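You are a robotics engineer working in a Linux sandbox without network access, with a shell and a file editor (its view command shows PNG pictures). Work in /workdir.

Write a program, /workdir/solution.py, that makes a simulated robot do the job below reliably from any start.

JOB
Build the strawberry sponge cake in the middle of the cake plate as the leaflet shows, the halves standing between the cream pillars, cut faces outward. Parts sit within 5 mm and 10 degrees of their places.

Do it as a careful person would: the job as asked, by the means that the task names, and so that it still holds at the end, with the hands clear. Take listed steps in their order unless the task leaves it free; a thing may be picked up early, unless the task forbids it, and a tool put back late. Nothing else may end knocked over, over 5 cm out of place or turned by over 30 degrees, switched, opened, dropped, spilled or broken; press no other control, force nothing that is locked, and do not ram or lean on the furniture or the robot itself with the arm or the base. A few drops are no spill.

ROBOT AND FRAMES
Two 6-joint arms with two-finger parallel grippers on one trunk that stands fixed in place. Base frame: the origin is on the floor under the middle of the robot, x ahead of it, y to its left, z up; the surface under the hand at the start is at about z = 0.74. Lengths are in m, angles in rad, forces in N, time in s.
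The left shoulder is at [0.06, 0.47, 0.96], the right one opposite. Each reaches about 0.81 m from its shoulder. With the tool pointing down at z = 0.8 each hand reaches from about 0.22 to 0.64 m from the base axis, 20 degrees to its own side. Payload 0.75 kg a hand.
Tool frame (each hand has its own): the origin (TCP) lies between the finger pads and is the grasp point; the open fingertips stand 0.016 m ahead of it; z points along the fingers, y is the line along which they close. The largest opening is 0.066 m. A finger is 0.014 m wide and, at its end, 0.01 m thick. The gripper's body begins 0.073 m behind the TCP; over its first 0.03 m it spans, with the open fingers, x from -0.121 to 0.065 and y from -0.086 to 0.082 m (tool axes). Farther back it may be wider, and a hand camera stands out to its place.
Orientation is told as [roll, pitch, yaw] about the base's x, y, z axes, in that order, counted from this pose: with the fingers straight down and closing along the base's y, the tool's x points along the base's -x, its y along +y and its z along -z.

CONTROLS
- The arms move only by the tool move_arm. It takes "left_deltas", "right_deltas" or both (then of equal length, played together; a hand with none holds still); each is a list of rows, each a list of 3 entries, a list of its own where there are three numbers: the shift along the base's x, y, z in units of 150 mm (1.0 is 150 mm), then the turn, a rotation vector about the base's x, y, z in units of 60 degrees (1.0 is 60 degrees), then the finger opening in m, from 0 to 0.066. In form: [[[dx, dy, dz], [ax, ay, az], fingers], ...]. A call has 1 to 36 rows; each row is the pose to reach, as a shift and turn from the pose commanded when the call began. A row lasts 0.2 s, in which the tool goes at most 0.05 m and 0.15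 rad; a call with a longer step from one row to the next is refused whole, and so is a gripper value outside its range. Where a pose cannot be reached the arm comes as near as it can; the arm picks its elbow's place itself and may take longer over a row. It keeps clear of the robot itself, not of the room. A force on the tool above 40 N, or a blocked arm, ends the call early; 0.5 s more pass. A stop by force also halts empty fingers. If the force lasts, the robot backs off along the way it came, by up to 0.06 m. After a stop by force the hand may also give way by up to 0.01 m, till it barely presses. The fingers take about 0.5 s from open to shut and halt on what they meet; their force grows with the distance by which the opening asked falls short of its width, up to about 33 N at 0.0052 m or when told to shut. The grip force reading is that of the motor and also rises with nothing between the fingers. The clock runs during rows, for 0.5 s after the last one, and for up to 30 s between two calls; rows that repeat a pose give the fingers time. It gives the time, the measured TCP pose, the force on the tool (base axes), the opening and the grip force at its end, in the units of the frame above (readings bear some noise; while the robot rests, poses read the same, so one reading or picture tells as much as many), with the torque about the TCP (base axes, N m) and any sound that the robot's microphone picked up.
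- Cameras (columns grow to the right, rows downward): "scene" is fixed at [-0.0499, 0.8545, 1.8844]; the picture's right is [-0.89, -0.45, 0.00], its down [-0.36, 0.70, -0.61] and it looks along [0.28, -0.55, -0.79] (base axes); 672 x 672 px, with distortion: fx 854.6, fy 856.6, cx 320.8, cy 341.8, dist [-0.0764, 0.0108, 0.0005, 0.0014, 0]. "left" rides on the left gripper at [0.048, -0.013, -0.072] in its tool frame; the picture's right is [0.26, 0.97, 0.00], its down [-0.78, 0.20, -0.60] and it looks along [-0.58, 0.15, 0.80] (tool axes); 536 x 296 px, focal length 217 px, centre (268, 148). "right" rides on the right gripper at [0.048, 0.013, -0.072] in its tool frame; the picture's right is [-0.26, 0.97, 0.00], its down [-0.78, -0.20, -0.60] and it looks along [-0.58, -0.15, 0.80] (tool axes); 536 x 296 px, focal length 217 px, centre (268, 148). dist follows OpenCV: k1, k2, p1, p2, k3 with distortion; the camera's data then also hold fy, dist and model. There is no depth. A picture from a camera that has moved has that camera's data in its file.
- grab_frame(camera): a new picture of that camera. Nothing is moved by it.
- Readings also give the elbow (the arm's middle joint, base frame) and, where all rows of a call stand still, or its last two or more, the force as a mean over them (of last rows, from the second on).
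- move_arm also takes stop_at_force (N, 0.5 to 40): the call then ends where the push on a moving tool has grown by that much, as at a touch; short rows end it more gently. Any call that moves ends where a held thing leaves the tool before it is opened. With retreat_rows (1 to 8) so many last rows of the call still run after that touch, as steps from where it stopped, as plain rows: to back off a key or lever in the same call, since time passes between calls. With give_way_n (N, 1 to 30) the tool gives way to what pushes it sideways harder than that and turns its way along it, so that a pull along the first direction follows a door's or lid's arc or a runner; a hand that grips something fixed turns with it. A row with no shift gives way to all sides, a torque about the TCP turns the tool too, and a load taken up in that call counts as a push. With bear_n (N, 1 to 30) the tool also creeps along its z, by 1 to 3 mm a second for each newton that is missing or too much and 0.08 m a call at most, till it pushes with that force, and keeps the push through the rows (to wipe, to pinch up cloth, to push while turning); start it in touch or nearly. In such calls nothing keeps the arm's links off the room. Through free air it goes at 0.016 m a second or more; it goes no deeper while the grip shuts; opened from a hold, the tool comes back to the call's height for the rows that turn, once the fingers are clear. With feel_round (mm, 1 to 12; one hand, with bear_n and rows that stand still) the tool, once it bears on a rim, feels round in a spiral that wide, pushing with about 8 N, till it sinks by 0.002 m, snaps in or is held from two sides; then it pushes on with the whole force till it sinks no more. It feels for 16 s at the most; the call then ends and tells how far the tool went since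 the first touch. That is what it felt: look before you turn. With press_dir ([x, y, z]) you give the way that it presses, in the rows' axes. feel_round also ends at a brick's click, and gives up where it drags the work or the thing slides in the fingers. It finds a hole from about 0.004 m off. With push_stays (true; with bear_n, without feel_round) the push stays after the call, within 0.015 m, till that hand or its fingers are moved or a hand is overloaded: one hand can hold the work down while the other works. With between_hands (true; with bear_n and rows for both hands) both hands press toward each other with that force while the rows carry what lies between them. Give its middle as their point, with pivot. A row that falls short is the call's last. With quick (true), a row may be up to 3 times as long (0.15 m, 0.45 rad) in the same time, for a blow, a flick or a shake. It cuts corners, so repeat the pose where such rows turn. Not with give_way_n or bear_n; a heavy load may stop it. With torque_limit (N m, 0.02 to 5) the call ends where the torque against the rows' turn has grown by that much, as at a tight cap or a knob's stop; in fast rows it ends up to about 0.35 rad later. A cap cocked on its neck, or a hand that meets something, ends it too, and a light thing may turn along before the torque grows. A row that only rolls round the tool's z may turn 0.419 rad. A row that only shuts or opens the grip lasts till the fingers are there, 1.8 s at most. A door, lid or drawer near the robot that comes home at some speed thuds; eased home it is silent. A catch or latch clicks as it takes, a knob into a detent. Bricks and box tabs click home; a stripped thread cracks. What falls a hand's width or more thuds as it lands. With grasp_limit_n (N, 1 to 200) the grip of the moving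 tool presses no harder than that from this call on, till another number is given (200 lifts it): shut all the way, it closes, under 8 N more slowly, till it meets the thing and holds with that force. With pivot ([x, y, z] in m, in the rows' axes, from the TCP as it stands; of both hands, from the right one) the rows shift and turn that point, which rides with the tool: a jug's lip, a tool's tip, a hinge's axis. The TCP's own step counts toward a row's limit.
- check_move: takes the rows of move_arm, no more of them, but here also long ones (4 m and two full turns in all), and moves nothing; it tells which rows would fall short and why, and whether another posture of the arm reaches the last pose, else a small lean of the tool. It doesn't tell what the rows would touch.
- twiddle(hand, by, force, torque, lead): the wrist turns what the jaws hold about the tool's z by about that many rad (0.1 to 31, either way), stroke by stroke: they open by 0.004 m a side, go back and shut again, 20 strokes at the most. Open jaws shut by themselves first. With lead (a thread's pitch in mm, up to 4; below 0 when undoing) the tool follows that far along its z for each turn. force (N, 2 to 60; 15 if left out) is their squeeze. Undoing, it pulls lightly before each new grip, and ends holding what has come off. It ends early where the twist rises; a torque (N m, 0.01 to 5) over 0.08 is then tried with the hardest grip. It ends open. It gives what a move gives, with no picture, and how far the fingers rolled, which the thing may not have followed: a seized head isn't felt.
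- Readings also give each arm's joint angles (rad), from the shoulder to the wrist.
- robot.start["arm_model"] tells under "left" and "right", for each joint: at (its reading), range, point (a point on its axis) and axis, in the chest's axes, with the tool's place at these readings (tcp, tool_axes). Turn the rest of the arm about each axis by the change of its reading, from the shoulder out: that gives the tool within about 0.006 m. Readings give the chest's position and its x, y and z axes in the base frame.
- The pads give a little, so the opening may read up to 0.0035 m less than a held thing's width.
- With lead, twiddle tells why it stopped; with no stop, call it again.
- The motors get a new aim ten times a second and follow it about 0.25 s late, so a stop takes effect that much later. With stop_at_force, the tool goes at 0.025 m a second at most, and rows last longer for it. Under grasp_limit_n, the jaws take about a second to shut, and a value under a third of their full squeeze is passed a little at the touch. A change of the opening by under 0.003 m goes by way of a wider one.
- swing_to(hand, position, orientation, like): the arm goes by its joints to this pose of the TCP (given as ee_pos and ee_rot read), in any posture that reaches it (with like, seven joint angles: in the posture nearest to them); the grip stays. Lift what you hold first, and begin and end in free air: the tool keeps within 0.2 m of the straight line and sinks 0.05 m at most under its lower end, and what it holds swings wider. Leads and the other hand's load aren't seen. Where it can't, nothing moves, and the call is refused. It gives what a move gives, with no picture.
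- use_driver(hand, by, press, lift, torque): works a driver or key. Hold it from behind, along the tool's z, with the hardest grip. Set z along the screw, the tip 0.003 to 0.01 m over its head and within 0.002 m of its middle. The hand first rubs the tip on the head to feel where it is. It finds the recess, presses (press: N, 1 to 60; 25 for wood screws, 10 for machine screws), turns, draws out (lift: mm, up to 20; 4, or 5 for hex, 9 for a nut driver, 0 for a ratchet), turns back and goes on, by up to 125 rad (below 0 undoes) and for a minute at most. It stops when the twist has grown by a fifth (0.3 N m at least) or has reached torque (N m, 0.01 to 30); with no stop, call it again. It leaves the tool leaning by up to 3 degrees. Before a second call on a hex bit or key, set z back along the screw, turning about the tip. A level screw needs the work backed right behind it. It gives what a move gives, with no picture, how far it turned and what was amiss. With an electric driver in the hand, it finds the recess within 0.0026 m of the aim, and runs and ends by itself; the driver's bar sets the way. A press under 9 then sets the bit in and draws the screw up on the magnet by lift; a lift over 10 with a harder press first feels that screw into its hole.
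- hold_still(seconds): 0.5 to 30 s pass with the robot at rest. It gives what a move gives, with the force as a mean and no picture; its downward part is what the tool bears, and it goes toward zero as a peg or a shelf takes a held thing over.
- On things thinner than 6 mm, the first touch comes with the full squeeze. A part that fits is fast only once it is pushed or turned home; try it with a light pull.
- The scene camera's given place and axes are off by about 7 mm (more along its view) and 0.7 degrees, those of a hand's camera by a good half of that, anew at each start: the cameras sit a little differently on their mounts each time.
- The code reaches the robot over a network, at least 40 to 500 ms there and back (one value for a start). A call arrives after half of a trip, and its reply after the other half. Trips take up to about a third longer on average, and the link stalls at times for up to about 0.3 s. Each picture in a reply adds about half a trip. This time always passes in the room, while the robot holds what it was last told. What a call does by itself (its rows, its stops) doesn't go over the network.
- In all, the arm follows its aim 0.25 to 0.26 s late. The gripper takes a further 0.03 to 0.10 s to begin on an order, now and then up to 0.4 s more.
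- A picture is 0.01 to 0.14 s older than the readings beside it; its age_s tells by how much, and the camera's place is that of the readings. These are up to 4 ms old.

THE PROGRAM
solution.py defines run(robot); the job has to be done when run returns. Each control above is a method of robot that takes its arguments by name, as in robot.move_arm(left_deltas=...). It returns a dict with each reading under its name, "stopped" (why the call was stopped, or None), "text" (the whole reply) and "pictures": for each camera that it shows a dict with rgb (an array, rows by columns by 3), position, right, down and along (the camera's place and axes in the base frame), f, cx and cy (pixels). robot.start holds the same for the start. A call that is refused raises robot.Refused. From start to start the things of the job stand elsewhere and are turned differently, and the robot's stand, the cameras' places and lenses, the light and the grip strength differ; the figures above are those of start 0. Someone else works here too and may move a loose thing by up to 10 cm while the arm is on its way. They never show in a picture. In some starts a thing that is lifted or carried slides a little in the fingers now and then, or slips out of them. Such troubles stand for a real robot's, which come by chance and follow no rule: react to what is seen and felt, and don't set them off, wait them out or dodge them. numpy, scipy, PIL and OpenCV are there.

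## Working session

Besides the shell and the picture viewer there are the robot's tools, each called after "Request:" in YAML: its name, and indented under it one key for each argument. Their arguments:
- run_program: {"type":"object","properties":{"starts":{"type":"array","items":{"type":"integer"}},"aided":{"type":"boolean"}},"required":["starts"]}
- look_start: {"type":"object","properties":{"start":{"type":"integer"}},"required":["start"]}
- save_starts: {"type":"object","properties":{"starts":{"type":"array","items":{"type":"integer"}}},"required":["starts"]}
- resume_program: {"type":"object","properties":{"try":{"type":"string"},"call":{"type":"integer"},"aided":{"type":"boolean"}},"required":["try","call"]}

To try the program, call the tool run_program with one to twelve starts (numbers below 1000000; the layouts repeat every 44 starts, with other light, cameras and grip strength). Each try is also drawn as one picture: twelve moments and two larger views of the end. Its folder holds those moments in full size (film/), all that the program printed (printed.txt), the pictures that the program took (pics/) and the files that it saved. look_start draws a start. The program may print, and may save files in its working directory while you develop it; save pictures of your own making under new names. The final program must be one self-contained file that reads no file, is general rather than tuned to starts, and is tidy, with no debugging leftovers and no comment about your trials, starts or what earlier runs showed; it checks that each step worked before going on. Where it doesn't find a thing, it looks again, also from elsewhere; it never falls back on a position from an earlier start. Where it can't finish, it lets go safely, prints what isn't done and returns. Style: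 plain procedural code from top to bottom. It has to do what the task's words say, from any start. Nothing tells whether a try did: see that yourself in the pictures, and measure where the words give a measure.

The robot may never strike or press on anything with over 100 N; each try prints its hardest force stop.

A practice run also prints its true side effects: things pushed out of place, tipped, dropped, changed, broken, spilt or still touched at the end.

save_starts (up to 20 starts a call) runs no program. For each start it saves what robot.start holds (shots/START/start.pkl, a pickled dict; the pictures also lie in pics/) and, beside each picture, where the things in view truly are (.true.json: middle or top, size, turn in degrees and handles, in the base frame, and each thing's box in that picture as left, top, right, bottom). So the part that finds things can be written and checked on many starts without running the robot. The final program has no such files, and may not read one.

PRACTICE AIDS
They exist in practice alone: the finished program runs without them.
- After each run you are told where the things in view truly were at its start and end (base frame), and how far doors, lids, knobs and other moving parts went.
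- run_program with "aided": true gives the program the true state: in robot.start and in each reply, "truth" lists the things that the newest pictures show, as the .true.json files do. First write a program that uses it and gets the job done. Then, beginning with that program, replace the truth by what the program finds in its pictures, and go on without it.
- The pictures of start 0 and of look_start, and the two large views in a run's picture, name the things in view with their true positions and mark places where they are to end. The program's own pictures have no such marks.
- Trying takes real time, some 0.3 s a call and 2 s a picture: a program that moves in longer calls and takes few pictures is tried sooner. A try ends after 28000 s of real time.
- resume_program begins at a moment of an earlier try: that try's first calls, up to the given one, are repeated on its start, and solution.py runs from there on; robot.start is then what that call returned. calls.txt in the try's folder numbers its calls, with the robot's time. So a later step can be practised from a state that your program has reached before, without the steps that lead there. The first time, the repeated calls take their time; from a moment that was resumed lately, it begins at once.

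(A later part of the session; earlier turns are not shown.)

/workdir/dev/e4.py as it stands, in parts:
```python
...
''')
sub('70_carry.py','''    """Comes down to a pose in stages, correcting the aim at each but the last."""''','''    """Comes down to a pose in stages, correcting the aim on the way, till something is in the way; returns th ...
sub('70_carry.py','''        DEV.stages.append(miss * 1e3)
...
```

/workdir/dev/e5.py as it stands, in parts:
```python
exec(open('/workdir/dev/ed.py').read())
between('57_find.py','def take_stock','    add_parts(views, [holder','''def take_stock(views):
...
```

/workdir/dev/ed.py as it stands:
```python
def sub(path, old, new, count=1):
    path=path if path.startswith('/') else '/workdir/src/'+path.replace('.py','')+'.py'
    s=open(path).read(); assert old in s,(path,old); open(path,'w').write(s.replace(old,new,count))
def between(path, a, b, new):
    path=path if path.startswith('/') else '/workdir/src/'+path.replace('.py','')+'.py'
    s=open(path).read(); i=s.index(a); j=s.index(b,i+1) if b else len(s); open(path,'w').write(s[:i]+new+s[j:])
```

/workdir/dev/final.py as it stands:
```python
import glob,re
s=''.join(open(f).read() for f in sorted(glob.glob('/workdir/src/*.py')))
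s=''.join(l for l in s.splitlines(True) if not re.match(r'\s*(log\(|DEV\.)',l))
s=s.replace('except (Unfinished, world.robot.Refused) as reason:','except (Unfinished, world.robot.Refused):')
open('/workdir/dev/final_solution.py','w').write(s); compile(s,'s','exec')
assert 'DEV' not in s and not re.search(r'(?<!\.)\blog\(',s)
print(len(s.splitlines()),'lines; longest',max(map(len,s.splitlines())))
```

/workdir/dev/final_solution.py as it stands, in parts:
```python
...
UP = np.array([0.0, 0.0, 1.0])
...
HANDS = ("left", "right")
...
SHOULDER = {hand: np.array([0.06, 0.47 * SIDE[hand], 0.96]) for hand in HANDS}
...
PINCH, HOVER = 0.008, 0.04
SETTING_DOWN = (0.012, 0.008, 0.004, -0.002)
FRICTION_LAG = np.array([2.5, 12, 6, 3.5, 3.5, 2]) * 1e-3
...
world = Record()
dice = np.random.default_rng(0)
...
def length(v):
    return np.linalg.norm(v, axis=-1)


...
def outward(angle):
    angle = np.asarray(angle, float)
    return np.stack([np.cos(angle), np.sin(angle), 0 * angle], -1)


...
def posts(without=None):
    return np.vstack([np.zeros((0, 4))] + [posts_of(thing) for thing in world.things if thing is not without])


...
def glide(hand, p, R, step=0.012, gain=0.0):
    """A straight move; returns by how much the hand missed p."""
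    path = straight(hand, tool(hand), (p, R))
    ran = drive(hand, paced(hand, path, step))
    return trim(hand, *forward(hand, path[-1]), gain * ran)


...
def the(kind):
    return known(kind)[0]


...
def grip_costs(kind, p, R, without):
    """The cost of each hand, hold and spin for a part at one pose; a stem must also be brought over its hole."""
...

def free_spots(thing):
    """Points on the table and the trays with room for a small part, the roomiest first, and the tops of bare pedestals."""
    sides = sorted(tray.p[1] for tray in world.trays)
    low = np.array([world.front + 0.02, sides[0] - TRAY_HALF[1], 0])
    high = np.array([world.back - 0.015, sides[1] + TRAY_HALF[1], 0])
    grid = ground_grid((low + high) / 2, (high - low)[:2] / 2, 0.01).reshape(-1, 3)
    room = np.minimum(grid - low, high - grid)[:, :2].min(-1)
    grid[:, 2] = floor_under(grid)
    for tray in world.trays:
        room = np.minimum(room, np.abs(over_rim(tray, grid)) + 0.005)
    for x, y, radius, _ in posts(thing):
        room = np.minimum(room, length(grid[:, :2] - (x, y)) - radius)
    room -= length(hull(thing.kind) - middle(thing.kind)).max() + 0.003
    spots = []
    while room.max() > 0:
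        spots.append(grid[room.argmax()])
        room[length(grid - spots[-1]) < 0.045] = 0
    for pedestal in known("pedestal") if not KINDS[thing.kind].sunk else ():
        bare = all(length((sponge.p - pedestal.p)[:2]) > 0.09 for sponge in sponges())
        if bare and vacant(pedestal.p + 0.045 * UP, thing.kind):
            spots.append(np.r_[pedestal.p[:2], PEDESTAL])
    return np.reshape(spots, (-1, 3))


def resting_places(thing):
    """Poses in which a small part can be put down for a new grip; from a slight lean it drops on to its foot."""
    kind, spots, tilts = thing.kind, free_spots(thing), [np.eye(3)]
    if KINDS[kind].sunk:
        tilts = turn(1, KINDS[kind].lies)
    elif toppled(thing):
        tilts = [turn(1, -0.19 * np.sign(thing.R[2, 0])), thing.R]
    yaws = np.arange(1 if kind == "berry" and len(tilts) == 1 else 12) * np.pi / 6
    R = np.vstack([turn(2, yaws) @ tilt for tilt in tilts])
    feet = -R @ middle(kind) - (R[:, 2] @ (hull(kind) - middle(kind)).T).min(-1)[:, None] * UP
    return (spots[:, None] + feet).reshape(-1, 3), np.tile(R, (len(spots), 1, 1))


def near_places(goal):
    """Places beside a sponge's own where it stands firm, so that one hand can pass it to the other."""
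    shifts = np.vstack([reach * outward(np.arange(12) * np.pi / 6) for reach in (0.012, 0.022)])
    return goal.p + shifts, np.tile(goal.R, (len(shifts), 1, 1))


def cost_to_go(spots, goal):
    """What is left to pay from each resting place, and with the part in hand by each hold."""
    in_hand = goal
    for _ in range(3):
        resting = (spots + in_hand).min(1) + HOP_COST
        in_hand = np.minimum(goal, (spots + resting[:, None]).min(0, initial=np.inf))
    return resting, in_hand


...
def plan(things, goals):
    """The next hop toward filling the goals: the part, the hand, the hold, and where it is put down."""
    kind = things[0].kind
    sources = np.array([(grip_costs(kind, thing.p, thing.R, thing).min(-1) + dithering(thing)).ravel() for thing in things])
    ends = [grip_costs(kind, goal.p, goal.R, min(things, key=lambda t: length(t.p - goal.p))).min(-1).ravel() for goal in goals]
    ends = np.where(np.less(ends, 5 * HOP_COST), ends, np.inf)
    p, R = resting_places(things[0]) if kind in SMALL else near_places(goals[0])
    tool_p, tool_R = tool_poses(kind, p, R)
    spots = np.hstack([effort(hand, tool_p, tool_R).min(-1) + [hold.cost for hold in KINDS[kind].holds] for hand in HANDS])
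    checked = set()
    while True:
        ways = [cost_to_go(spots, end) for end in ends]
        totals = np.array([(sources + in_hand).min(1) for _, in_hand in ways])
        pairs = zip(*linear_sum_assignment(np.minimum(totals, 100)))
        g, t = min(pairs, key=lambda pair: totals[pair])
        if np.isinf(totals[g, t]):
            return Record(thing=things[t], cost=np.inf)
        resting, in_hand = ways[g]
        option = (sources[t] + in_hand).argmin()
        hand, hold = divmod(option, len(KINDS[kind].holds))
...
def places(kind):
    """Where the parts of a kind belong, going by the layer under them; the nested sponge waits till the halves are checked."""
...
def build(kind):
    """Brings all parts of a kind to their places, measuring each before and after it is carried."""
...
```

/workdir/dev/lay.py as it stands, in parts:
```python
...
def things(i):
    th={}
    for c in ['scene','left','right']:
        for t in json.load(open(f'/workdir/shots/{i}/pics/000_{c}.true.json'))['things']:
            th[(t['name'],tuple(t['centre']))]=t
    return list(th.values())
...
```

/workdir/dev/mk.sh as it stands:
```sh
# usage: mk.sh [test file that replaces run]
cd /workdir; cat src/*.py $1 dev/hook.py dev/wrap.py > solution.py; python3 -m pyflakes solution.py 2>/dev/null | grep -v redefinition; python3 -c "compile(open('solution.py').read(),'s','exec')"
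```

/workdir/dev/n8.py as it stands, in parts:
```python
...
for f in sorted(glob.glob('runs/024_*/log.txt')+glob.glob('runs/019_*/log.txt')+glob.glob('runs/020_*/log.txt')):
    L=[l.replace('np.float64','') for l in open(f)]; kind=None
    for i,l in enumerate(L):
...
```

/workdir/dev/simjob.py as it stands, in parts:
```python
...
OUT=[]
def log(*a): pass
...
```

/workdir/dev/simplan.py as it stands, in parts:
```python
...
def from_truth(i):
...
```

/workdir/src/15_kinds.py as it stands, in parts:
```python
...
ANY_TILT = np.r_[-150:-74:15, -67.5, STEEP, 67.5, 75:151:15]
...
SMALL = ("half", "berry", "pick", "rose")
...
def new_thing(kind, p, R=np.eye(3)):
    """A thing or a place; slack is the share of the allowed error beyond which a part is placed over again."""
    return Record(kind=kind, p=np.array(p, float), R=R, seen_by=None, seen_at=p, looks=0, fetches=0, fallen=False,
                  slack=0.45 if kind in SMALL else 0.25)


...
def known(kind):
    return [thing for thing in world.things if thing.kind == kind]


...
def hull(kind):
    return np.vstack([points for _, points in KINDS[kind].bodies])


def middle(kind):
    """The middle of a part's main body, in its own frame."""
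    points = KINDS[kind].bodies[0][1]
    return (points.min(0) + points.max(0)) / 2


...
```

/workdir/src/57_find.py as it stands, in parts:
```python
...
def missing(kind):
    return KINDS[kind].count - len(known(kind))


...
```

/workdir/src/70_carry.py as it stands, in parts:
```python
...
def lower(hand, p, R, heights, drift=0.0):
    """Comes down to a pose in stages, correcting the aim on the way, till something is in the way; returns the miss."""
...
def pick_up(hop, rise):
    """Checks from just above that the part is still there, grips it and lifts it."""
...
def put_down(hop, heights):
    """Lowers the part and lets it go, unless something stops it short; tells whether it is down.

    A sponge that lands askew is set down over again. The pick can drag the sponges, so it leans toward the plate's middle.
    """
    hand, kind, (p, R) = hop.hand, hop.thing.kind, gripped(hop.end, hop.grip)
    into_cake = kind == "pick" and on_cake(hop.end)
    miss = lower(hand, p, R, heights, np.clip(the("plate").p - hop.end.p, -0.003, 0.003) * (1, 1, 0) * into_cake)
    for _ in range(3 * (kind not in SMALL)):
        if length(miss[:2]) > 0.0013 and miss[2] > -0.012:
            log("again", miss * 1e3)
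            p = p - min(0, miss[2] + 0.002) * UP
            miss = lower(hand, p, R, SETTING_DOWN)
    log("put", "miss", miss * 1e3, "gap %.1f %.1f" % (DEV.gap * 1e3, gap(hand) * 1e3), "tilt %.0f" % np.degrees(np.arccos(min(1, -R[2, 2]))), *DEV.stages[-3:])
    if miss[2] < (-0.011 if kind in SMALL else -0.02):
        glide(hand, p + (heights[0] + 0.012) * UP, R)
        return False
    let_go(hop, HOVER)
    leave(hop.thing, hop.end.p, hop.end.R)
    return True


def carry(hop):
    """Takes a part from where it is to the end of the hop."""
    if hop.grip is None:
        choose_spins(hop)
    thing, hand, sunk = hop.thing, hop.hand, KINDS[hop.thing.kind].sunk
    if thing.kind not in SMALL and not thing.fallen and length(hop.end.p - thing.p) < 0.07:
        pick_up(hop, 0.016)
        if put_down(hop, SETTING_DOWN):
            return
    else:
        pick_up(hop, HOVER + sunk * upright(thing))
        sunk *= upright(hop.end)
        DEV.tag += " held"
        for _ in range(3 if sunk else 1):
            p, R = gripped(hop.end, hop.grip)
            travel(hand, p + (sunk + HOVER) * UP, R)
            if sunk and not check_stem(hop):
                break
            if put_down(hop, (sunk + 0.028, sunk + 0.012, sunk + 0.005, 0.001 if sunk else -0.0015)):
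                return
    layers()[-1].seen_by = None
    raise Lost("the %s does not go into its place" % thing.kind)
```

```bash
cd /workdir; python3 - <<'EOF'
exec(open('dev/ed.py').read())
between('60_plan','def near_places(','def cost_to_go','''def near_places(goal):
    """Places beside a sponge's own where it stands firm, so that one hand can pass it to the other."""
    reaches = (0.012, 0.022, 0.04, 0.06, 0.08) if goal.kind == "pillared sponge" else (0.012, 0.022, 0.034)
    shifts = np.vstack([reach * outward(np.arange(12) * np.pi / 6) for reach in reaches])
    return goal.p + shifts, np.tile(goal.R, (len(shifts), 1, 1))


''')
sub('60_plan','''    checked = set()
''','''    if kind not in SMALL:
        spots += 4000 * length(p - goals[0].p)[:, None] ** 2
    checked = set()
''')
EOF
cat dev/simplan.py | head -30
cat > dev/simmoved.py <<'EOF'
"""job logic with the plate pushed: simmoved.py layout dx dy ..."""
exec(open('/workdir/dev/simjob.py').read().split("if __name__")[0])
_carry=carry
def carry(hop):
    _carry(hop); OUT[-1]+='(%.0f)'%(1e3*length((hop.end.p-the('plate').p)[:2])) if hop.thing.kind not in SMALL else ''
A=sys.argv[1:]
for i,dx,dy in zip(map(int,A[::3]),map(float,A[1::3]),map(float,A[2::3])):
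    from_truth(i); the('plate').p+=(dx,dy,0); c=the('plate').p; t0=time.time(); OUT.clear()
    for kinds in (["pillared sponge", "half", "pillared sponge"],["nested sponge"],["berry","pick"]):
        for kind in kinds:
            try:
                while kind in SMALL and kind!='pick' and missing(kind):
                    p,R=resting_places(new_thing(kind,[0,0,0])); k=dice.choice(np.flatnonzero((p[:,1]*(1 if kind=='half' else -1)>0.25)&(p[:,0]<0.55))); world.things.append(new_thing(kind,p[k],R[k]))
                if known(kind): build(kind)
            except Unfinished as e: OUT.append('FAIL-'+kind)
            except IndexError: OUT.append('?')
    print(i,c[:2],*['%.2f'%length((c-SHOULDER[h])[:2]) for h in HANDS],*OUT,'%.0fs'%(time.time()-t0),flush=True)
EOF
python3 dev/simmoved.py 29 0.095 0.007 9 0.08 0.02 20 0.09 0.01
```

```text
"""Runs the planner on true layouts with perfect execution."""
exec(open('/workdir/dev/off.py').read())
sys.path.insert(0,'/workdir/dev'); import lay
def from_truth(i):
    boot(lay.start(i)); T=lay.things(i)
    for t in T:
        k=NAMES.get(t['name'])
        if not k or k=='rose': continue
        R=turn(2,np.radians(t['yaw']+(30 if 'sponge' in k else 0))); p=np.array([*t['centre'][:2],t['foot_top_z'][0]])
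        if k=='half': p=p+R[:,0]*0.0077
        world.things.append(new_thing(k,p,R))
        if 'sponge' in k:
            A=turn(2,np.radians(t['yaw']+90)); tr=Record(p=np.r_[p[:2],TRAY_FLOOR]-0.075*A[:,0],R=A); world.trays.append(tr)
            world.things+=[new_thing('pedestal',np.r_[p[:2],TRAY_FLOOR]),new_thing('holder',tr.p+A@(-0.026,-0.099*np.sign(p[1]),0))]
    world.back=known('pillared sponge')[0].p[0]+0.11; world.front=world.back-0.385
def goals_for(kind,c):
    a=np.arange(6)*SIXTH; c=np.r_[c[:2],0]
    return {'pillared sponge':[new_thing(kind,c+0.75*UP)],'nested sponge':[new_thing(kind,c+0.814*UP)],
     'half':[new_thing(kind,c+0.78*UP+0.07*outward(x+SIXTH/2),turn(2,x+SIXTH/2)) for x in a],
     'berry':[new_thing(kind,c+0.844*UP+0.056*outward(x)) for x in a],'pick':[new_thing(kind,c+0.791*UP)],'rose':[new_thing(kind,c+0.842*UP)]}[kind]
def simulate(i,verbose=False):
    out=''
    for kind in ('pillared sponge','half','nested sponge','berry','pick','rose'):
        goals=goals_for(kind,known('plate')[0].p); out+=' |'
        if kind=='rose' and not known('rose'):
            p,R=resting_places(new_thing('rose',[0,0,0])); k=dice.choice(np.flatnonzero(p[:,1]<0)); world.things.append(new_thing('rose',p[k],R[k]))
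        loose=known(kind)
        for _ in range(20):
            if not goals or not loose: break
            try: hop=plan(loose,goals)
29 [ 0.61 -0.11] 0.80 0.66 SL>(60) SR1(0) SR>(34) hR2 hL> hR1 hL> hR1 SRt(34) hL> hR1 hL> hR0 SRt(34) hL>! hL> hR1 SR3(0) NR2(0) bR2 bR2 bR2 bR2 bR1 bR1 pR5 68s
9 [0.58 0.11] 0.63 0.78 SL1(0) hL1 hL1 hL2 SLt(0) hL1 SLt(0) hL2 SLt(0) hL2 NR>(12) NL1(0) bR5 bR> bL2 bR3 bR> bL1 bR4 bR> bL1 pL1 77s
20 [0.59 0.11] 0.64 0.79 SL1(0) hL1 hL2 hL2 SLt(0) hL3 SLt(0) hL3 SLt(0) hL>! hL3 NR>(22) NL1(0) bL4 bR> bL2 bR3 bR> bL1 bR4 bR> bL1 pL2 75s
```

```bash
cd /workdir; python3 - <<'EOF'
exec(open('dev/ed.py').read())
between('60_plan','def near_places(','def cost_to_go','''def near_places(sponge, goal):
    """Free places beside a sponge's own where it stands firm, so that one hand can pass it to the other."""
    reaches = (0.012, 0.022, 0.04, 0.058, 0.08) if sponge.kind == "pillared sponge" else (0.012, 0.022)
    spots = goal.p + np.vstack([reach * outward(np.arange(12) * np.pi / 6) for reach in reaches])
    for x, y, radius, top in posts(sponge):
        if top > goal.p[2] and length(goal.p[:2] - (x, y)) > 0.1:
            spots = spots[length(spots[:, :2] - (x, y)) > radius + 0.085]
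    return spots, np.tile(goal.R, (len(spots), 1, 1))


''')
sub('60_plan','''    if kind not in SMALL:
        spots += 4000 * length(p - goals[0].p)[:, None] ** 2
    checked = set()
''','''    overhang = 50 * np.maximum(0, length(p - goals[0].p) - 0.022)[:, None] * (kind not in SMALL)
    checked = set()
''')
sub('60_plan','near_places(goals[0])','near_places(things[0], goals[0])')
sub('60_plan','cost_to_go(spots, end) for','cost_to_go(spots + overhang, end) for')
EOF
python3 dev/simmoved.py 29 0.095 0.007 17 0.1 0 23 0.06 0 30 0.08 -0.02 & python3 dev/simmoved.py 29 0 0 17 0 0 16 0.1 -0.02 20 0.1 0; wait;  grep -cE "FAIL" /tmp/q_new.txt; grep -E "15[39]|189" /tmp/q_new.txt
```

```text
29 [ 0.61 -0.11] 0.80 0.66 SL>(80) SR1(0) SR>(34) hR2 hL> hR1 hL> hR1 SRt(34) hL> hR1 hL> hR0 SRt(34) hL>! hL> hR1 SR3(0) NR2(0) bR2 bR2 bR2 bR2 bR1 bR1 pR5 50s
29 [ 0.52 -0.12] 0.75 0.58 SL>(22) SR0(0) hR2 hL> hR0 hL> hR0 SRt(0) hL> hR1 hL> hR0 SRt(0) hL>! hL> hR0 NR0(0) bR1 bR1 bR1 bR1 bR1 bR1 pL4 55s
17 [ 0.61 -0.1 ] 0.79 0.66 SL>(80) SR1(0) SR>(36) hL> hR1 hL> hR1 hL> hR1 SRt(36) hL> hR1 hL> hR1 SRt(36) hL> hR2 SR3(0) NR2(0) bR2 bR2 bR2 bR2 bR1 bR1 pR3 46s
17 [ 0.51 -0.1 ] 0.73 0.58 SL>(22) SR0(0) hL> hR0 hL> hR0 hL> hR1 SRt(0) hL> hR1 hL> hR0 SRt(0) hL> hR0 NR0(0) bR1 bR1 bR1 bR1 bR1 bR1 pL3 50s
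23 [ 0.61 -0.08] 0.78 0.67 SL>(58) SR1(0) SR>(45) hL> hR1 hL> hR1 hL> hR2 SRt(45) hL> hR1 SRt(45) hL> hR1 SRt(45) hL> hR1 SR4(0) NR2(0) bR3 bR2 bR2 bR2 bR1 bR1 pL> pR3 43s
16 [ 0.53 -0.12] 0.75 0.59 SL>(40) SR0(0) hL> hR0 hL> hR0 hL> hR0 SRt(0) hL> hR0 hL> hR1 SRt(0) hL> hR0 NR1(0) bR1 bR1 bR1 bR1 bR1 bR1 pR2 44s
30 [ 0.62 -0.09] 0.80 0.68 SL>(80) SR1(0) SR>(50) hL> hR1 hL> hR2 hL> hR2 SRt(50) hL> hR2 SRt(50) hL> hR2 SRt(50) hL>! hL> hR2 SR4(0) NR2(0) bR3 bR3 bR2 bR2 bR1 bR1 pL>! pL>! pL>! FAIL-pick 43s
20 [0.6 0.1] 0.65 0.79 SL1(0) SL>(25) hL1 hL1 hL2 SLt(25) hL2 hL2 SLt(25) hL>! hL3 SL2(0) NR>(22) NL2(0) bL3 bR> bL2 bR3 bR> bL1 bR4 bR> bL1 pL2 39s
0
024_start147 [[8, 3, 0], [7, 1, 5]] L [707 18 153] R [566 583 22] shift [-4. -1.4] rel 1.3 mz [-2.5 -2.7] 11s 0.98/0.94 0.92/0.83
024_start153 [[7, 5, 2], [9, 0, 2]] L [643 89 258] R [680 494 14] shift [8. 9.1] rel 4.3 mz [-7.7 3.8] 13s 0.91/0.69 0.87/0.68
024_start159 [[7, 5, 0], [7, 1, 5]] L [731 89 206] R [545 653 38] shift [0.3 2.3] rel 1.9 mz [7.4 4.7] 16s 1.00/1.00 0.96/0.95
025_start189 [[7, 7, 0], [7, 1, 7]] L [712 4 270] R [559 669 61] shift [-3.6 -2.3] rel 1.4 mz [5.4 -2.3] 15s 0.98/0.96 0.94/0.80
```

```bash
cd /workdir; cat > dev/q10.py <<'EOF'
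exec(open('/workdir/dev/simjob.py').read().split("if __name__")[0])
np.set_printoptions(precision=2)
for i,dx,dy in ((30,0.08,-0.02),(30,0,0),(29,0.095,0.007),(15,0,0),(25,0,0),(28,0,0),(14,0,0),(14,0.05,0),(26,0,0),(26,0.03,0.0)):
    from_truth(i); the('plate').p+=(dx,dy,0); c=the('plate').p
    for k,z in (('pillared sponge',0.01),('nested sponge',0.074)): the(k).p=c+z*UP; the(k).R=np.eye(3)
    world.things=[t for t in world.things if t.kind not in ('half','berry')]+places('berry')
    out=[]
    for kind in ('pick','rose'):
        g=places(kind)[0]; e=grip_costs(kind,g.p,g.R,None).min(-1)
        out+=[kind,[(h[0],int(ANY_TILT[e[k].argmin()]),round(e[k].min(),1),int((e[k]<15).sum())) for k,h in enumerate(HANDS)]]
    print(i,c[:2],['%.3f'%length((c-SHOULDER[h])[:2]) for h in HANDS],*out,'plan %.1f'%plan(known('pick'),places('pick')).cost)
EOF
python3 dev/q10.py | sed 's/np.float64//g'; for r in 147 201; do grep -B6 -A4 STOPPED runs/025_start$r/log.txt | cut -c1-230; done
```

```text
30 [ 0.62 -0.09] ['0.797', '0.680'] pick [('l', -150, (inf), 0), ('r', 45, (1.6), 10)] rose [('l', -150, (inf), 0), ('r', 37, (0.5), 12)] plan inf
30 [ 0.55 -0.07] ['0.727', '0.627'] pick [('l', 52, (1.6), 6), ('r', 22, (1.3), 14)] rose [('l', 52, (1.1), 8), ('r', 22, (0.2), 16)] plan 2.7
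29 [ 0.61 -0.11] ['0.803', '0.659'] pick [('l', -150, (inf), 0), ('r', 30, (1.6), 11)] rose [('l', -150, (inf), 0), ('r', 37, (0.4), 14)] plan 5.4
15 [0.63 0.07] ['0.695', '0.780'] pick [('l', 45, (1.6), 8), ('r', -150, (inf), 0)] rose [('l', 45, (0.6), 10), ('r', -75, (5.4), 2)] plan 2.4
25 [0.61 0.05] ['0.693', '0.760'] pick [('l', 45, (1.6), 8), ('r', 67, (3.2), 2)] rose [('l', 45, (0.6), 12), ('r', 60, (2.1), 5)] plan 2.4
28 [0.6  0.08] ['0.671', '0.774'] pick [('l', 45, (1.6), 10), ('r', 75, (16.4), 0)] rose [('l', 37, (0.4), 12), ('r', -75, (4.8), 2)] plan 2.2
14 [ 0.57 -0.  ] ['0.692', '0.689'] pick [('l', 45, (1.6), 8), ('r', 45, (1.6), 8)] rose [('l', 45, (0.6), 11), ('r', 45, (0.6), 12)] plan 2.4
14 [ 0.62 -0.  ] ['0.729', '0.727'] pick [('l', 52, (1.7), 6), ('r', 52, (1.7), 6)] rose [('l', 52, (1.1), 8), ('r', 52, (1.0), 8)] plan 2.8
26 [ 0.59 -0.02] ['0.721', '0.693'] pick [('l', 52, (1.6), 5), ('r', 45, (1.6), 8)] rose [('l', 52, (1.0), 8), ('r', 45, (0.6), 11)] plan 2.7
26 [ 0.62 -0.02] ['0.743', '0.716'] pick [('l', 60, (2.0), 4), ('r', 52, (1.6), 6)] rose [('l', 60, (1.6), 6), ('r', 52, (1.1), 10)] plan 3.4
 765.5   935   61 sight right [('nes', array([-0.1, -0.3]), np.float64(-1.4))]
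 765.5   935   61 plan nested sponge right 10.5 [ 669.9 -255.9  774. ] [603.8  55.3 814. ] None
 770.0   942   62 confirm 0.157
 774.7   946   62 grasp right nested sponge miss [ 0.9 -0.7  1. ] tilt 60 h 46 [-1.1  1.4  0.3] [ 0.5 -0.5 -1.1]
 787.5   965   62 again [-1.  -0.9 -2.2]
 792.9   974   62 again [-2.6  0.2 -9.6]
 794.4   978   62 STOPPED stopped in row 4 (right hand): the force on the tool passed its limit at 40 N (the readings are from after the stop); the commanded pose is now the measured one 
 796.0   978   62 ASTRAY [  0.1  -3.3 -33.6] [ 1.8 -1.8 -0.2]
 798.5   982   62 again [-0.9  2.   2.8]
 804.1   989   62 put miss [ 0.1 -0.1 -0.1] gap 39.5 39.5 tilt 60 [ 0.6  1.  14.1] [-0.3  1.9 11.2] [-0.6 -0.5  3.4]
 813.2  1000   62 counts [42 37  0  0 97 98]
 681.8   777   54 MARK pillared sponge call 348
 681.8   778   55 plan pillared sponge left 5.1 [574.9  81.4 750. ] [614.5  51.7 750. ] None
 691.1   786   55 confirm 0.200
 696.9   790   55 grasp left pillared sponge miss [ 1.2 -0.5  0.9] tilt 38 h 61 [-0.4  0.8 -1.6] [0.4 1.2 0.6]
 706.9   808   55 again [-1.1  0.9 -3.1]
 713.2   818   55 again [-1.6 -0.8 -5.3]
 716.3   824   55 STOPPED stopped in row 3 (left hand): the force on the tool passed its limit at 40 N (the readings are from after the stop); the commanded pose is now the measured one 
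 717.7   824   55 ASTRAY [ -4.3   1.2 -23.2] [-1.2 -1.8  0.5]
 719.3   827   55 put miss [ 0.1 -0.6  2.9] gap 50.4 50.4 tilt 38 [ 1.3 -2.7 12.7] [ 0.4 -0.2  2.8] [-1.1  0.6 -0.9]
 730.6   841   56 counts [57 62 34 30]
 730.6   841   56 band 0.115
```

```bash
cd /workdir; cat dev/n2.py; python3 dev/n2.py 025_start147 778 806; python3 dev/n2.py 025_start201 698 721
```

```text
exec(open('/workdir/dev/off.py').read())
run,a,b=sys.argv[1],float(sys.argv[2]),float(sys.argv[3])
D=load(run)
for h in HANDS: world.arm[h].errors=D['errors'][h]
for m in D['moves']:
    if a<=m['clock']<=b:
        p,R=forward(m['hand'],readings(m['hand'],*m['read']))
        print('%.1f'%m['clock'],m['hand'],m['who'],len(m['poses']),'tool',(p*1e3).round(1),'z',R[:,2].round(2),'F',m['force'],'gap',m['gap'],m['ran'])
781.9 right travel<carry 17 tool [597.3  51.1 899.8] z [ 0.44  0.75 -0.5 ] F [-5.7, -4.8, 1.6] gap 0.0395 True
783.4 right glide<lower 4 tool [602.   48.2 888. ] z [ 0.44  0.75 -0.5 ] F [-13.3, -7.6, 2.0] gap 0.0395 True
784.8 right glide<lower 4 tool [601.7  48.2 870.5] z [ 0.44  0.74 -0.5 ] F [3.7, 1.2, 1.9] gap 0.0395 True
786.1 right glide<lower 3 tool [600.6  48.7 864.3] z [ 0.44  0.74 -0.5 ] F [-3.9, -3.6, 3.1] gap 0.0395 True
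787.5 right glide<lower 4 tool [601.4  50.4 859.7] z [ 0.44  0.75 -0.49] F [-16.1, -11.0, 3.3] gap 0.0395 True
789.0 right glide<lower 4 tool [599.6  50.7 860.6] z [ 0.43  0.75 -0.51] F [14.1, 9.8, -12.8] gap 0.0395 True
790.4 right glide<lower 3 tool [599.2  50.  860.3] z [ 0.44  0.74 -0.51] F [20.3, 13.3, -15.3] gap 0.0395 True
791.6 right glide<lower 3 tool [599.4  49.5 860.5] z [ 0.44  0.74 -0.51] F [8.3, 6.8, -13.2] gap 0.0395 True
792.9 right glide<lower 3 tool [603.   49.3 866.8] z [ 0.44  0.75 -0.49] F [-9.5, -5.7, 0.0] gap 0.0395 True
794.4 right glide<lower 4 tool [600.   46.5 861.6] z [ 0.43  0.74 -0.52] F [13.9, 9.9, -17.1] gap 0.0395 True
796.0 right glide<lower 4 tool [601.5  49.2 867.7] z [ 0.44  0.74 -0.51] F [2.5, 2.4, -2.3] gap 0.0395 False
797.3 right glide<lower 3 tool [599.8  47.9 860.6] z [ 0.43  0.74 -0.51] F [14.7, 10.0, -6.1] gap 0.0395 True
798.5 right glide<lower 3 tool [601.3  47.5 862. ] z [ 0.44  0.74 -0.51] F [-9.3, -6.0, -1.5] gap 0.0395 True
800.0 right glide<lower 4 tool [599.8  48.5 864.6] z [ 0.43  0.74 -0.52] F [21.0, 14.3, -11.4] gap 0.0395 True
801.4 right glide<lower 4 tool [600.6  47.6 863.6] z [ 0.44  0.74 -0.51] F [15.6, 9.4, -11.8] gap 0.0395 True
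802.8 right glide<lower 3 tool [600.9  50.  867.3] z [ 0.44  0.75 -0.5 ] F [22.5, 15.5, -13.5] gap 0.0395 True
804.1 right glide<lower 3 tool [600.3  49.6 864.8] z [ 0.44  0.75 -0.5 ] F [14.8, 9.1, -12.2] gap 0.0395 True
805.3 right let_go<put_down 2 tool [601.1  50.2 871.9] z [ 0.44  0.75 -0.5 ] F [3.4, 2.0, -7.7] gap 0.0555 True
698.4 left pick_up<carry 2 tool [568.7  83.2 810.1] z [ 0.59 -0.15 -0.8 ] F [-8.6, 8.4, 4.0] gap 0.0504 True
700.0 left glide<pick_up 4 tool [565.2  86.2 811.6] z [ 0.57 -0.14 -0.81] F [3.3, -3.0, -12.0] gap 0.0504 True
702.3 left glide<lower 7 tool [608.9  53.3 825.3] z [ 0.59 -0.16 -0.79] F [-11.4, 11.2, 0.3] gap 0.0504 True
703.8 left glide<lower 3 tool [608.9  54.1 821.1] z [ 0.59 -0.16 -0.79] F [-0.7, -1.0, 1.5] gap 0.0504 True
705.2 left glide<lower 3 tool [608.7  53.  813.8] z [ 0.59 -0.16 -0.79] F [-17.6, 15.6, 1.1] gap 0.0504 True
706.9 left glide<lower 4 tool [609.6  52.4 811.6] z [ 0.59 -0.16 -0.79] F [-16.4, 14.6, 2.9] gap 0.0504 True
708.6 left glide<lower 4 tool [606.1  55.6 810.7] z [ 0.58 -0.15 -0.8 ] F [22.6, -21.0, -12.3] gap 0.0504 True
710.0 left glide<lower 3 tool [609.5  52.9 819.9] z [ 0.59 -0.16 -0.79] F [-0.7, 1.0, -11.2] gap 0.0504 True
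711.5 left glide<lower 3 tool [609.9  52.6 818.2] z [ 0.59 -0.16 -0.79] F [19.5, -18.7, -8.2] gap 0.0504 True
713.2 left glide<lower 4 tool [610.1  54.1 814.9] z [ 0.6  -0.16 -0.79] F [4.6, -4.1, -0.1] gap 0.0504 True
714.8 left glide<lower 4 tool [607.3  56.  814.2] z [ 0.58 -0.15 -0.8 ] F [12.6, -11.0, -15.1] gap 0.0504 True
716.3 left glide<lower 3 tool [608.1  53.5 820.1] z [ 0.58 -0.15 -0.8 ] F [12.6, -11.8, -12.3] gap 0.0504 True
717.7 left glide<lower 3 tool [609.6  52.6 819.8] z [ 0.59 -0.16 -0.79] F [3.3, -2.9, -1.4] gap 0.0504 False
719.3 left glide<lower 4 tool [608.4  53.9 810. ] z [ 0.58 -0.16 -0.8 ] F [-9.6, 9.8, 7.9] gap 0.0504 True
```

```bash
cd /workdir; for r in runs/025_*; do awk '/ plan /{s=($0~/sponge/)} s&&/ (again|put) /{print FILENAME, $0} s&&/OFFSET/{print FILENAME,$0}' $r/log.txt; done | sed 's/runs.025_start//; s/.log.txt//; s/  */ /g; s/\[ /[/g' | cut -d' ' -f1,5- | awk '{if($2=="again") printf("%s again%s,%s,%s ",$1,$3,$4,$5); else if ($2=="put") printf("%s put%s,%s,%s t%s ",$1,$4,$5,$6,$11); else print $3}' | cut -c1-170 | grep again | sed 's/ [0-9][0-9][0-9] / /g'; echo; cat runs/025_*/log.txt | grep -c "grasp.*sponge"
```

```text
147 again[-1.4,-0.5,-1.7] again[-1.6,1.,-8. put[0.2,-0.9,-1.5] t38 0.46
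147 again[-1.5,0.8,-4.7] again[-0.8,1.5,-6.4] put[-0.2,-1.,-2.5] t38 10.31
147 again[-2.8,-0.2,-3.5] put[-0.1,-0.4,-4.7] t30 9.96
147 again[1.1,1.3,-2.6] put[-1.,-0.4,-5.7] t38 0.45
147 again[-1.,-0.9,-2.2] again[-2.6,0.2,-9.6] again[-0.9,2.,2.8] put[0.1,-0.1,-0.1] t60 4.59
184 again[-2.5,0.7,-1.7] put[0.4,0.4,-1.6] t30 0.11
184 again[-1.,-3.1,-8.1] again[-1.2,-0.5,-3.4] put[0.2,-0.1,-4.3] t15 0.16
184 again[-1.5,0.5,-1.4] again[0.6,-1.4,-2. put[-0.4,-0.4,-2.6] t8 0.14
190 again[-1.7,-0.3,-2.8] again[-2.1,0.1,-6.2] again[-1.6,1.,-6.8] put[-0.6,-0.4,-3.7] t30 10.05
190 again[-1.9,-0.6,-2.1] again[-1.8,0.9,-6.6] put[0.3,0.,-0.3] t30 10.13
190 again[-1.3,-0.4,-7.9] put[-0.2,0.1,-4.6] t38 0.32
190 again[-1.5,0.5,-1.3] again[-1.9,0.8,-2.1] again[-0.1,-1.7,-7.1] put[-0.,1.1,-2.3] t38 0.32
199 again[-1.5,-0.1,-7.4] again[-1.7,-0.1,-3.2] again[-0.4,-1.5,-6. put[-0.5,-0.7,-5.6] t23 0.18
199 again[-2.3,-0.6,-2.1] again[-1.,-1.8,-7.1] again[-1.4,-0.9,-6.4] put[0.4,1.4,-1.2] t23 0.68
199 again[-3.1,-4.1,-8.5] again[-1.9,1.1,-4.5] put[-1.,-0.3,-5.3] t15 0.31
201 again[-1.1,0.9,-3.1] again[-1.6,-0.8,-5.3] put[0.1,-0.6,2.9] t38 0.17
204 again[-1.,2.,-2.1] again[-1.5,-0.2,-5.7] again[-2.2,0.8,-7.5] put[-0.9,0.9,-8.1] t30 0.18
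204 again[0.7,1.1,-1.5] put[-1.1,0.7,-4.6] t23 8.49
204 again[-1.4,0.7,-1.7] again[0.7,2.3,-1.5] again[-0.9,2.2,-5.1] put[0.5,-1.3,0.3] t15 9.15
204 again[-1.7,1.3,-5.6] put[-0.2,-0.8,-3.6] t38 0.06
208 again[-1.5,1.3,-2.1] again[3.7,2.6,-3.5] put[-1.1,-0.3,-2.6] t30 0.42

66
```

```bash
cd /workdir; python3 - <<'EOF'
exec(open('dev/ed.py').read())
sub('10_head','SETTING_DOWN = (0.012, 0.008, 0.004, -0.002)','SHORT_LIFT, SETTING_DOWN = 0.027, (0.018, 0.011, 0.005, -0.002)')
sub('70_carry','''    for _ in range(3 * (kind not in SMALL)):
        if length(miss[:2]) > 0.0013 and miss[2] > -0.012:
            log("again", miss * 1e3)
            p = p - min(0, miss[2] + 0.002) * UP
            miss = lower(hand, p, R, SETTING_DOWN)
''','''    for _ in range(2 * (kind not in SMALL)):
        if length(miss[:2]) > 0.0014 and miss[2] > -0.012:
            log("again", miss * 1e3)
            higher = max(0, -0.002 - miss[2])
            glide(hand, p + (SHORT_LIFT + higher) * UP, R)
            miss = lower(hand, p, R, np.add(SETTING_DOWN, (higher, higher, higher, 0)))
''')
sub('70_carry','pick_up(hop, 0.016)','pick_up(hop, SHORT_LIFT)')
EOF
python3 dev/q10.py >/dev/null; cat > dev/q11.py <<'EOF'
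exec(open('/workdir/dev/simjob.py').read().split("if __name__")[0])
np.set_printoptions(precision=2)
from_truth(30); the('plate').p+=(0.08,-0.02,0); c=the('plate').p
for k,z in (('pillared sponge',0.01),('nested sponge',0.074)): the(k).p=c+z*UP; the(k).R=np.eye(3)
world.things=[t for t in world.things if t.kind not in ('half','berry')]+places('berry')
t=the('pick'); print(t.p, world.front, world.back,[x.p for x in world.trays]); print(free_spots(t))
src=grip_costs('pick',t.p,t.R,t).min(-1); print('source',dict(zip(ANY_TILT,src[0].round(1))))
g=places('pick')[0]; print('goal',dict(zip(ANY_TILT,grip_costs('pick',g.p,g.R,None).min(-1)[1].round(1))))
p,R=resting_places(t)
for s in range(0,len(p),12):
    C=np.array([grip_costs('pick',p[k],R[k],t).min(-1) for k in range(s,s+12)])
    if np.isfinite(C[:,1]).any() and np.isfinite(C[:,0]).any(): print(p[s],[(k*30,[int(x) for x in ANY_TILT[np.isfinite(C[k,0])]],[int(x) for x in ANY_TILT[np.isfinite(C[k,1])]]) for k in range(12)])
EOF
python3 dev/q11.py | sed 's/np.float64//g' | cut -c1-900
```

```text
[0.58 0.17 0.75] 0.41000000000000003 0.795 [array([0.61, 0.27, 0.74]), array([ 0.6 , -0.36,  0.74])]
[[ 0.53 -0.4   0.74]
 [ 0.54  0.3   0.74]
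 [ 0.52 -0.35  0.74]
 [ 0.53  0.25  0.74]]
source {(-150.0): (inf), (-135.0): (inf), (-120.0): (inf), (-105.0): (inf), (-90.0): (inf), (-75.0): (inf), (-67.5): (20.0), (-60.0): (1.3), (-52.5): (1.0), (-45.0): (0.8), (-37.5): (0.6), (-30.0): (0.5), (-22.5): (0.4), (-15.0): (0.5), (-7.5): (inf), (0.0): (inf), (7.5): (inf), (15.0): (0.1), (22.5): (0.2), (30.0): (0.3), (37.5): (0.5), (45.0): (0.8), (52.5): (1.1), (60.0): (1.4), (67.5): (2.1), (75.0): (3.8), (90.0): (inf), (105.0): (inf), (120.0): (inf), (135.0): (inf), (150.0): (inf)}
goal {(-150.0): (inf), (-135.0): (inf), (-120.0): (inf), (-105.0): (inf), (-90.0): (inf), (-75.0): (17.3), (-67.5): (2.6), (-60.0): (1.8), (-52.5): (1.7), (-45.0): (1.8), (-37.5): (2.0), (-30.0): (inf), (-22.5): (inf), (-15.0): (inf), (-7.5): (inf), (0.0): (inf), (7.5): (inf), (15.0): (inf), (22.5): (inf), (30.0): (inf), (37.5): (1.7), (45.0): (1.6), (52.5): (1.6), (60.0): (1.9), (67.5): (2.7), (75.0): (15.5), (90.0): (inf), (105.0): (inf), (120.0): (inf), (135.0): (inf), (150.0): (inf)}
```

```bash
cd /workdir; python3 - <<'EOF'
exec(open('dev/ed.py').read())
sub('60_plan','''def free_spots(thing):
    """Points on the table and the trays with room for a small part, the roomiest first, and the tops of bare pedestals."""''','''def free_spots(thing, about=None):
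    """Points on the table and the trays with room for a small part, the roomiest first, and the tops of bare pedestals.

    The part may be turned anyhow about its middle, or about another of its points.
    """''')
sub('60_plan','length(hull(thing.kind) - middle(thing.kind)).max() + 0.003','length(hull(thing.kind) - (middle(thing.kind) if about is None else about)).max() + 0.003')
sub('60_plan','''    kind, spots, tilts = thing.kind, free_spots(thing), [np.eye(3)]
''','''    kind, tilts = thing.kind, [np.eye(3)]
    halfway = (hull(kind).min(0) + hull(kind).max(0)) / 2
    spots = free_spots(thing, halfway)
''')
sub('60_plan','feet = -R @ middle(kind) - (R[:, 2] @ (hull(kind) - middle(kind)).T)','feet = -R @ halfway - (R[:, 2] @ (hull(kind) - halfway).T)')
EOF
python3 dev/q10.py | sed 's/np.float64//g' | awk '{print $1,$2,$3,$4,$(NF)}'; time python3 dev/simrose.py 3 14 | cut -c1-150
```

```text
30 [ 0.62 -0.09] 8.1
30 [ 0.55 -0.07] 2.7
29 [ 0.61 -0.11] 5.4
15 [0.63 0.07] ['0.695', 2.4
25 [0.61 0.05] ['0.693', 2.4
28 [0.6 0.08] ['0.671', 2.2
14 [ 0.57 -0. 2.4
14 [ 0.62 -0. 2.8
26 [ 0.59 -0.02] 2.7
26 [ 0.62 -0.02] 3.4
27 [0.36 0.37] d 0.31 back 0.29 64 30 rL1 2s
1 [0.65 0.36] d 0.60 back 0.04 64 104 rL1 2s
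33 [0.63 0.08] d 0.70 back 0.06 64 88 rL>! rL1 6s
0 [ 0.44 -0.3 ] d 0.42 back 0.25 180 26 rR> rR1 9s
15 [ 0.73 -0.46] d 0.67 back 0.06 64 -31 rR> rL2 3s
27 [ 0.58 -0.17] d 0.60 back 0.07 151 -43 rR> rR1 11s
20 [0.64 0.24] d 0.62 back 0.06 64 -72 rL> rL1 3s
9 [ 0.61 -0.02] d 0.71 back 0.08 64 24 rR>! rR1 7s
29 [0.7  0.54] d 0.65 back 0.04 180 -149 rL> rL2 6s
33 [0.49 0.32] d 0.46 back 0.20 151 -164 rL> rL1 6s
7 [0.57 0.11] d 0.62 back 0.12 151 -24 rL>! rL> rL1 9s
25 [ 0.72 -0.47] d 0.66 back 0.07 180 96 rR> rR2 5s
7 [ 0.38 -0.2 ] d 0.42 back 0.31 87 84 rR2 2s
3 [0.55 0.05] d 0.65 back 0.09 64 68 rL3 2s
real	1m14.283s
user	1m11.278s
sys	0m3.192s
```

```bash
cd /workdir; sh dev/mk.sh; cp -r src dev/old/src_026; python3 dev/final.py; python3 dev/unused.py
```

```text
1876 lines; longest 128
unused top {'run'}
unused fields set()
long []
```

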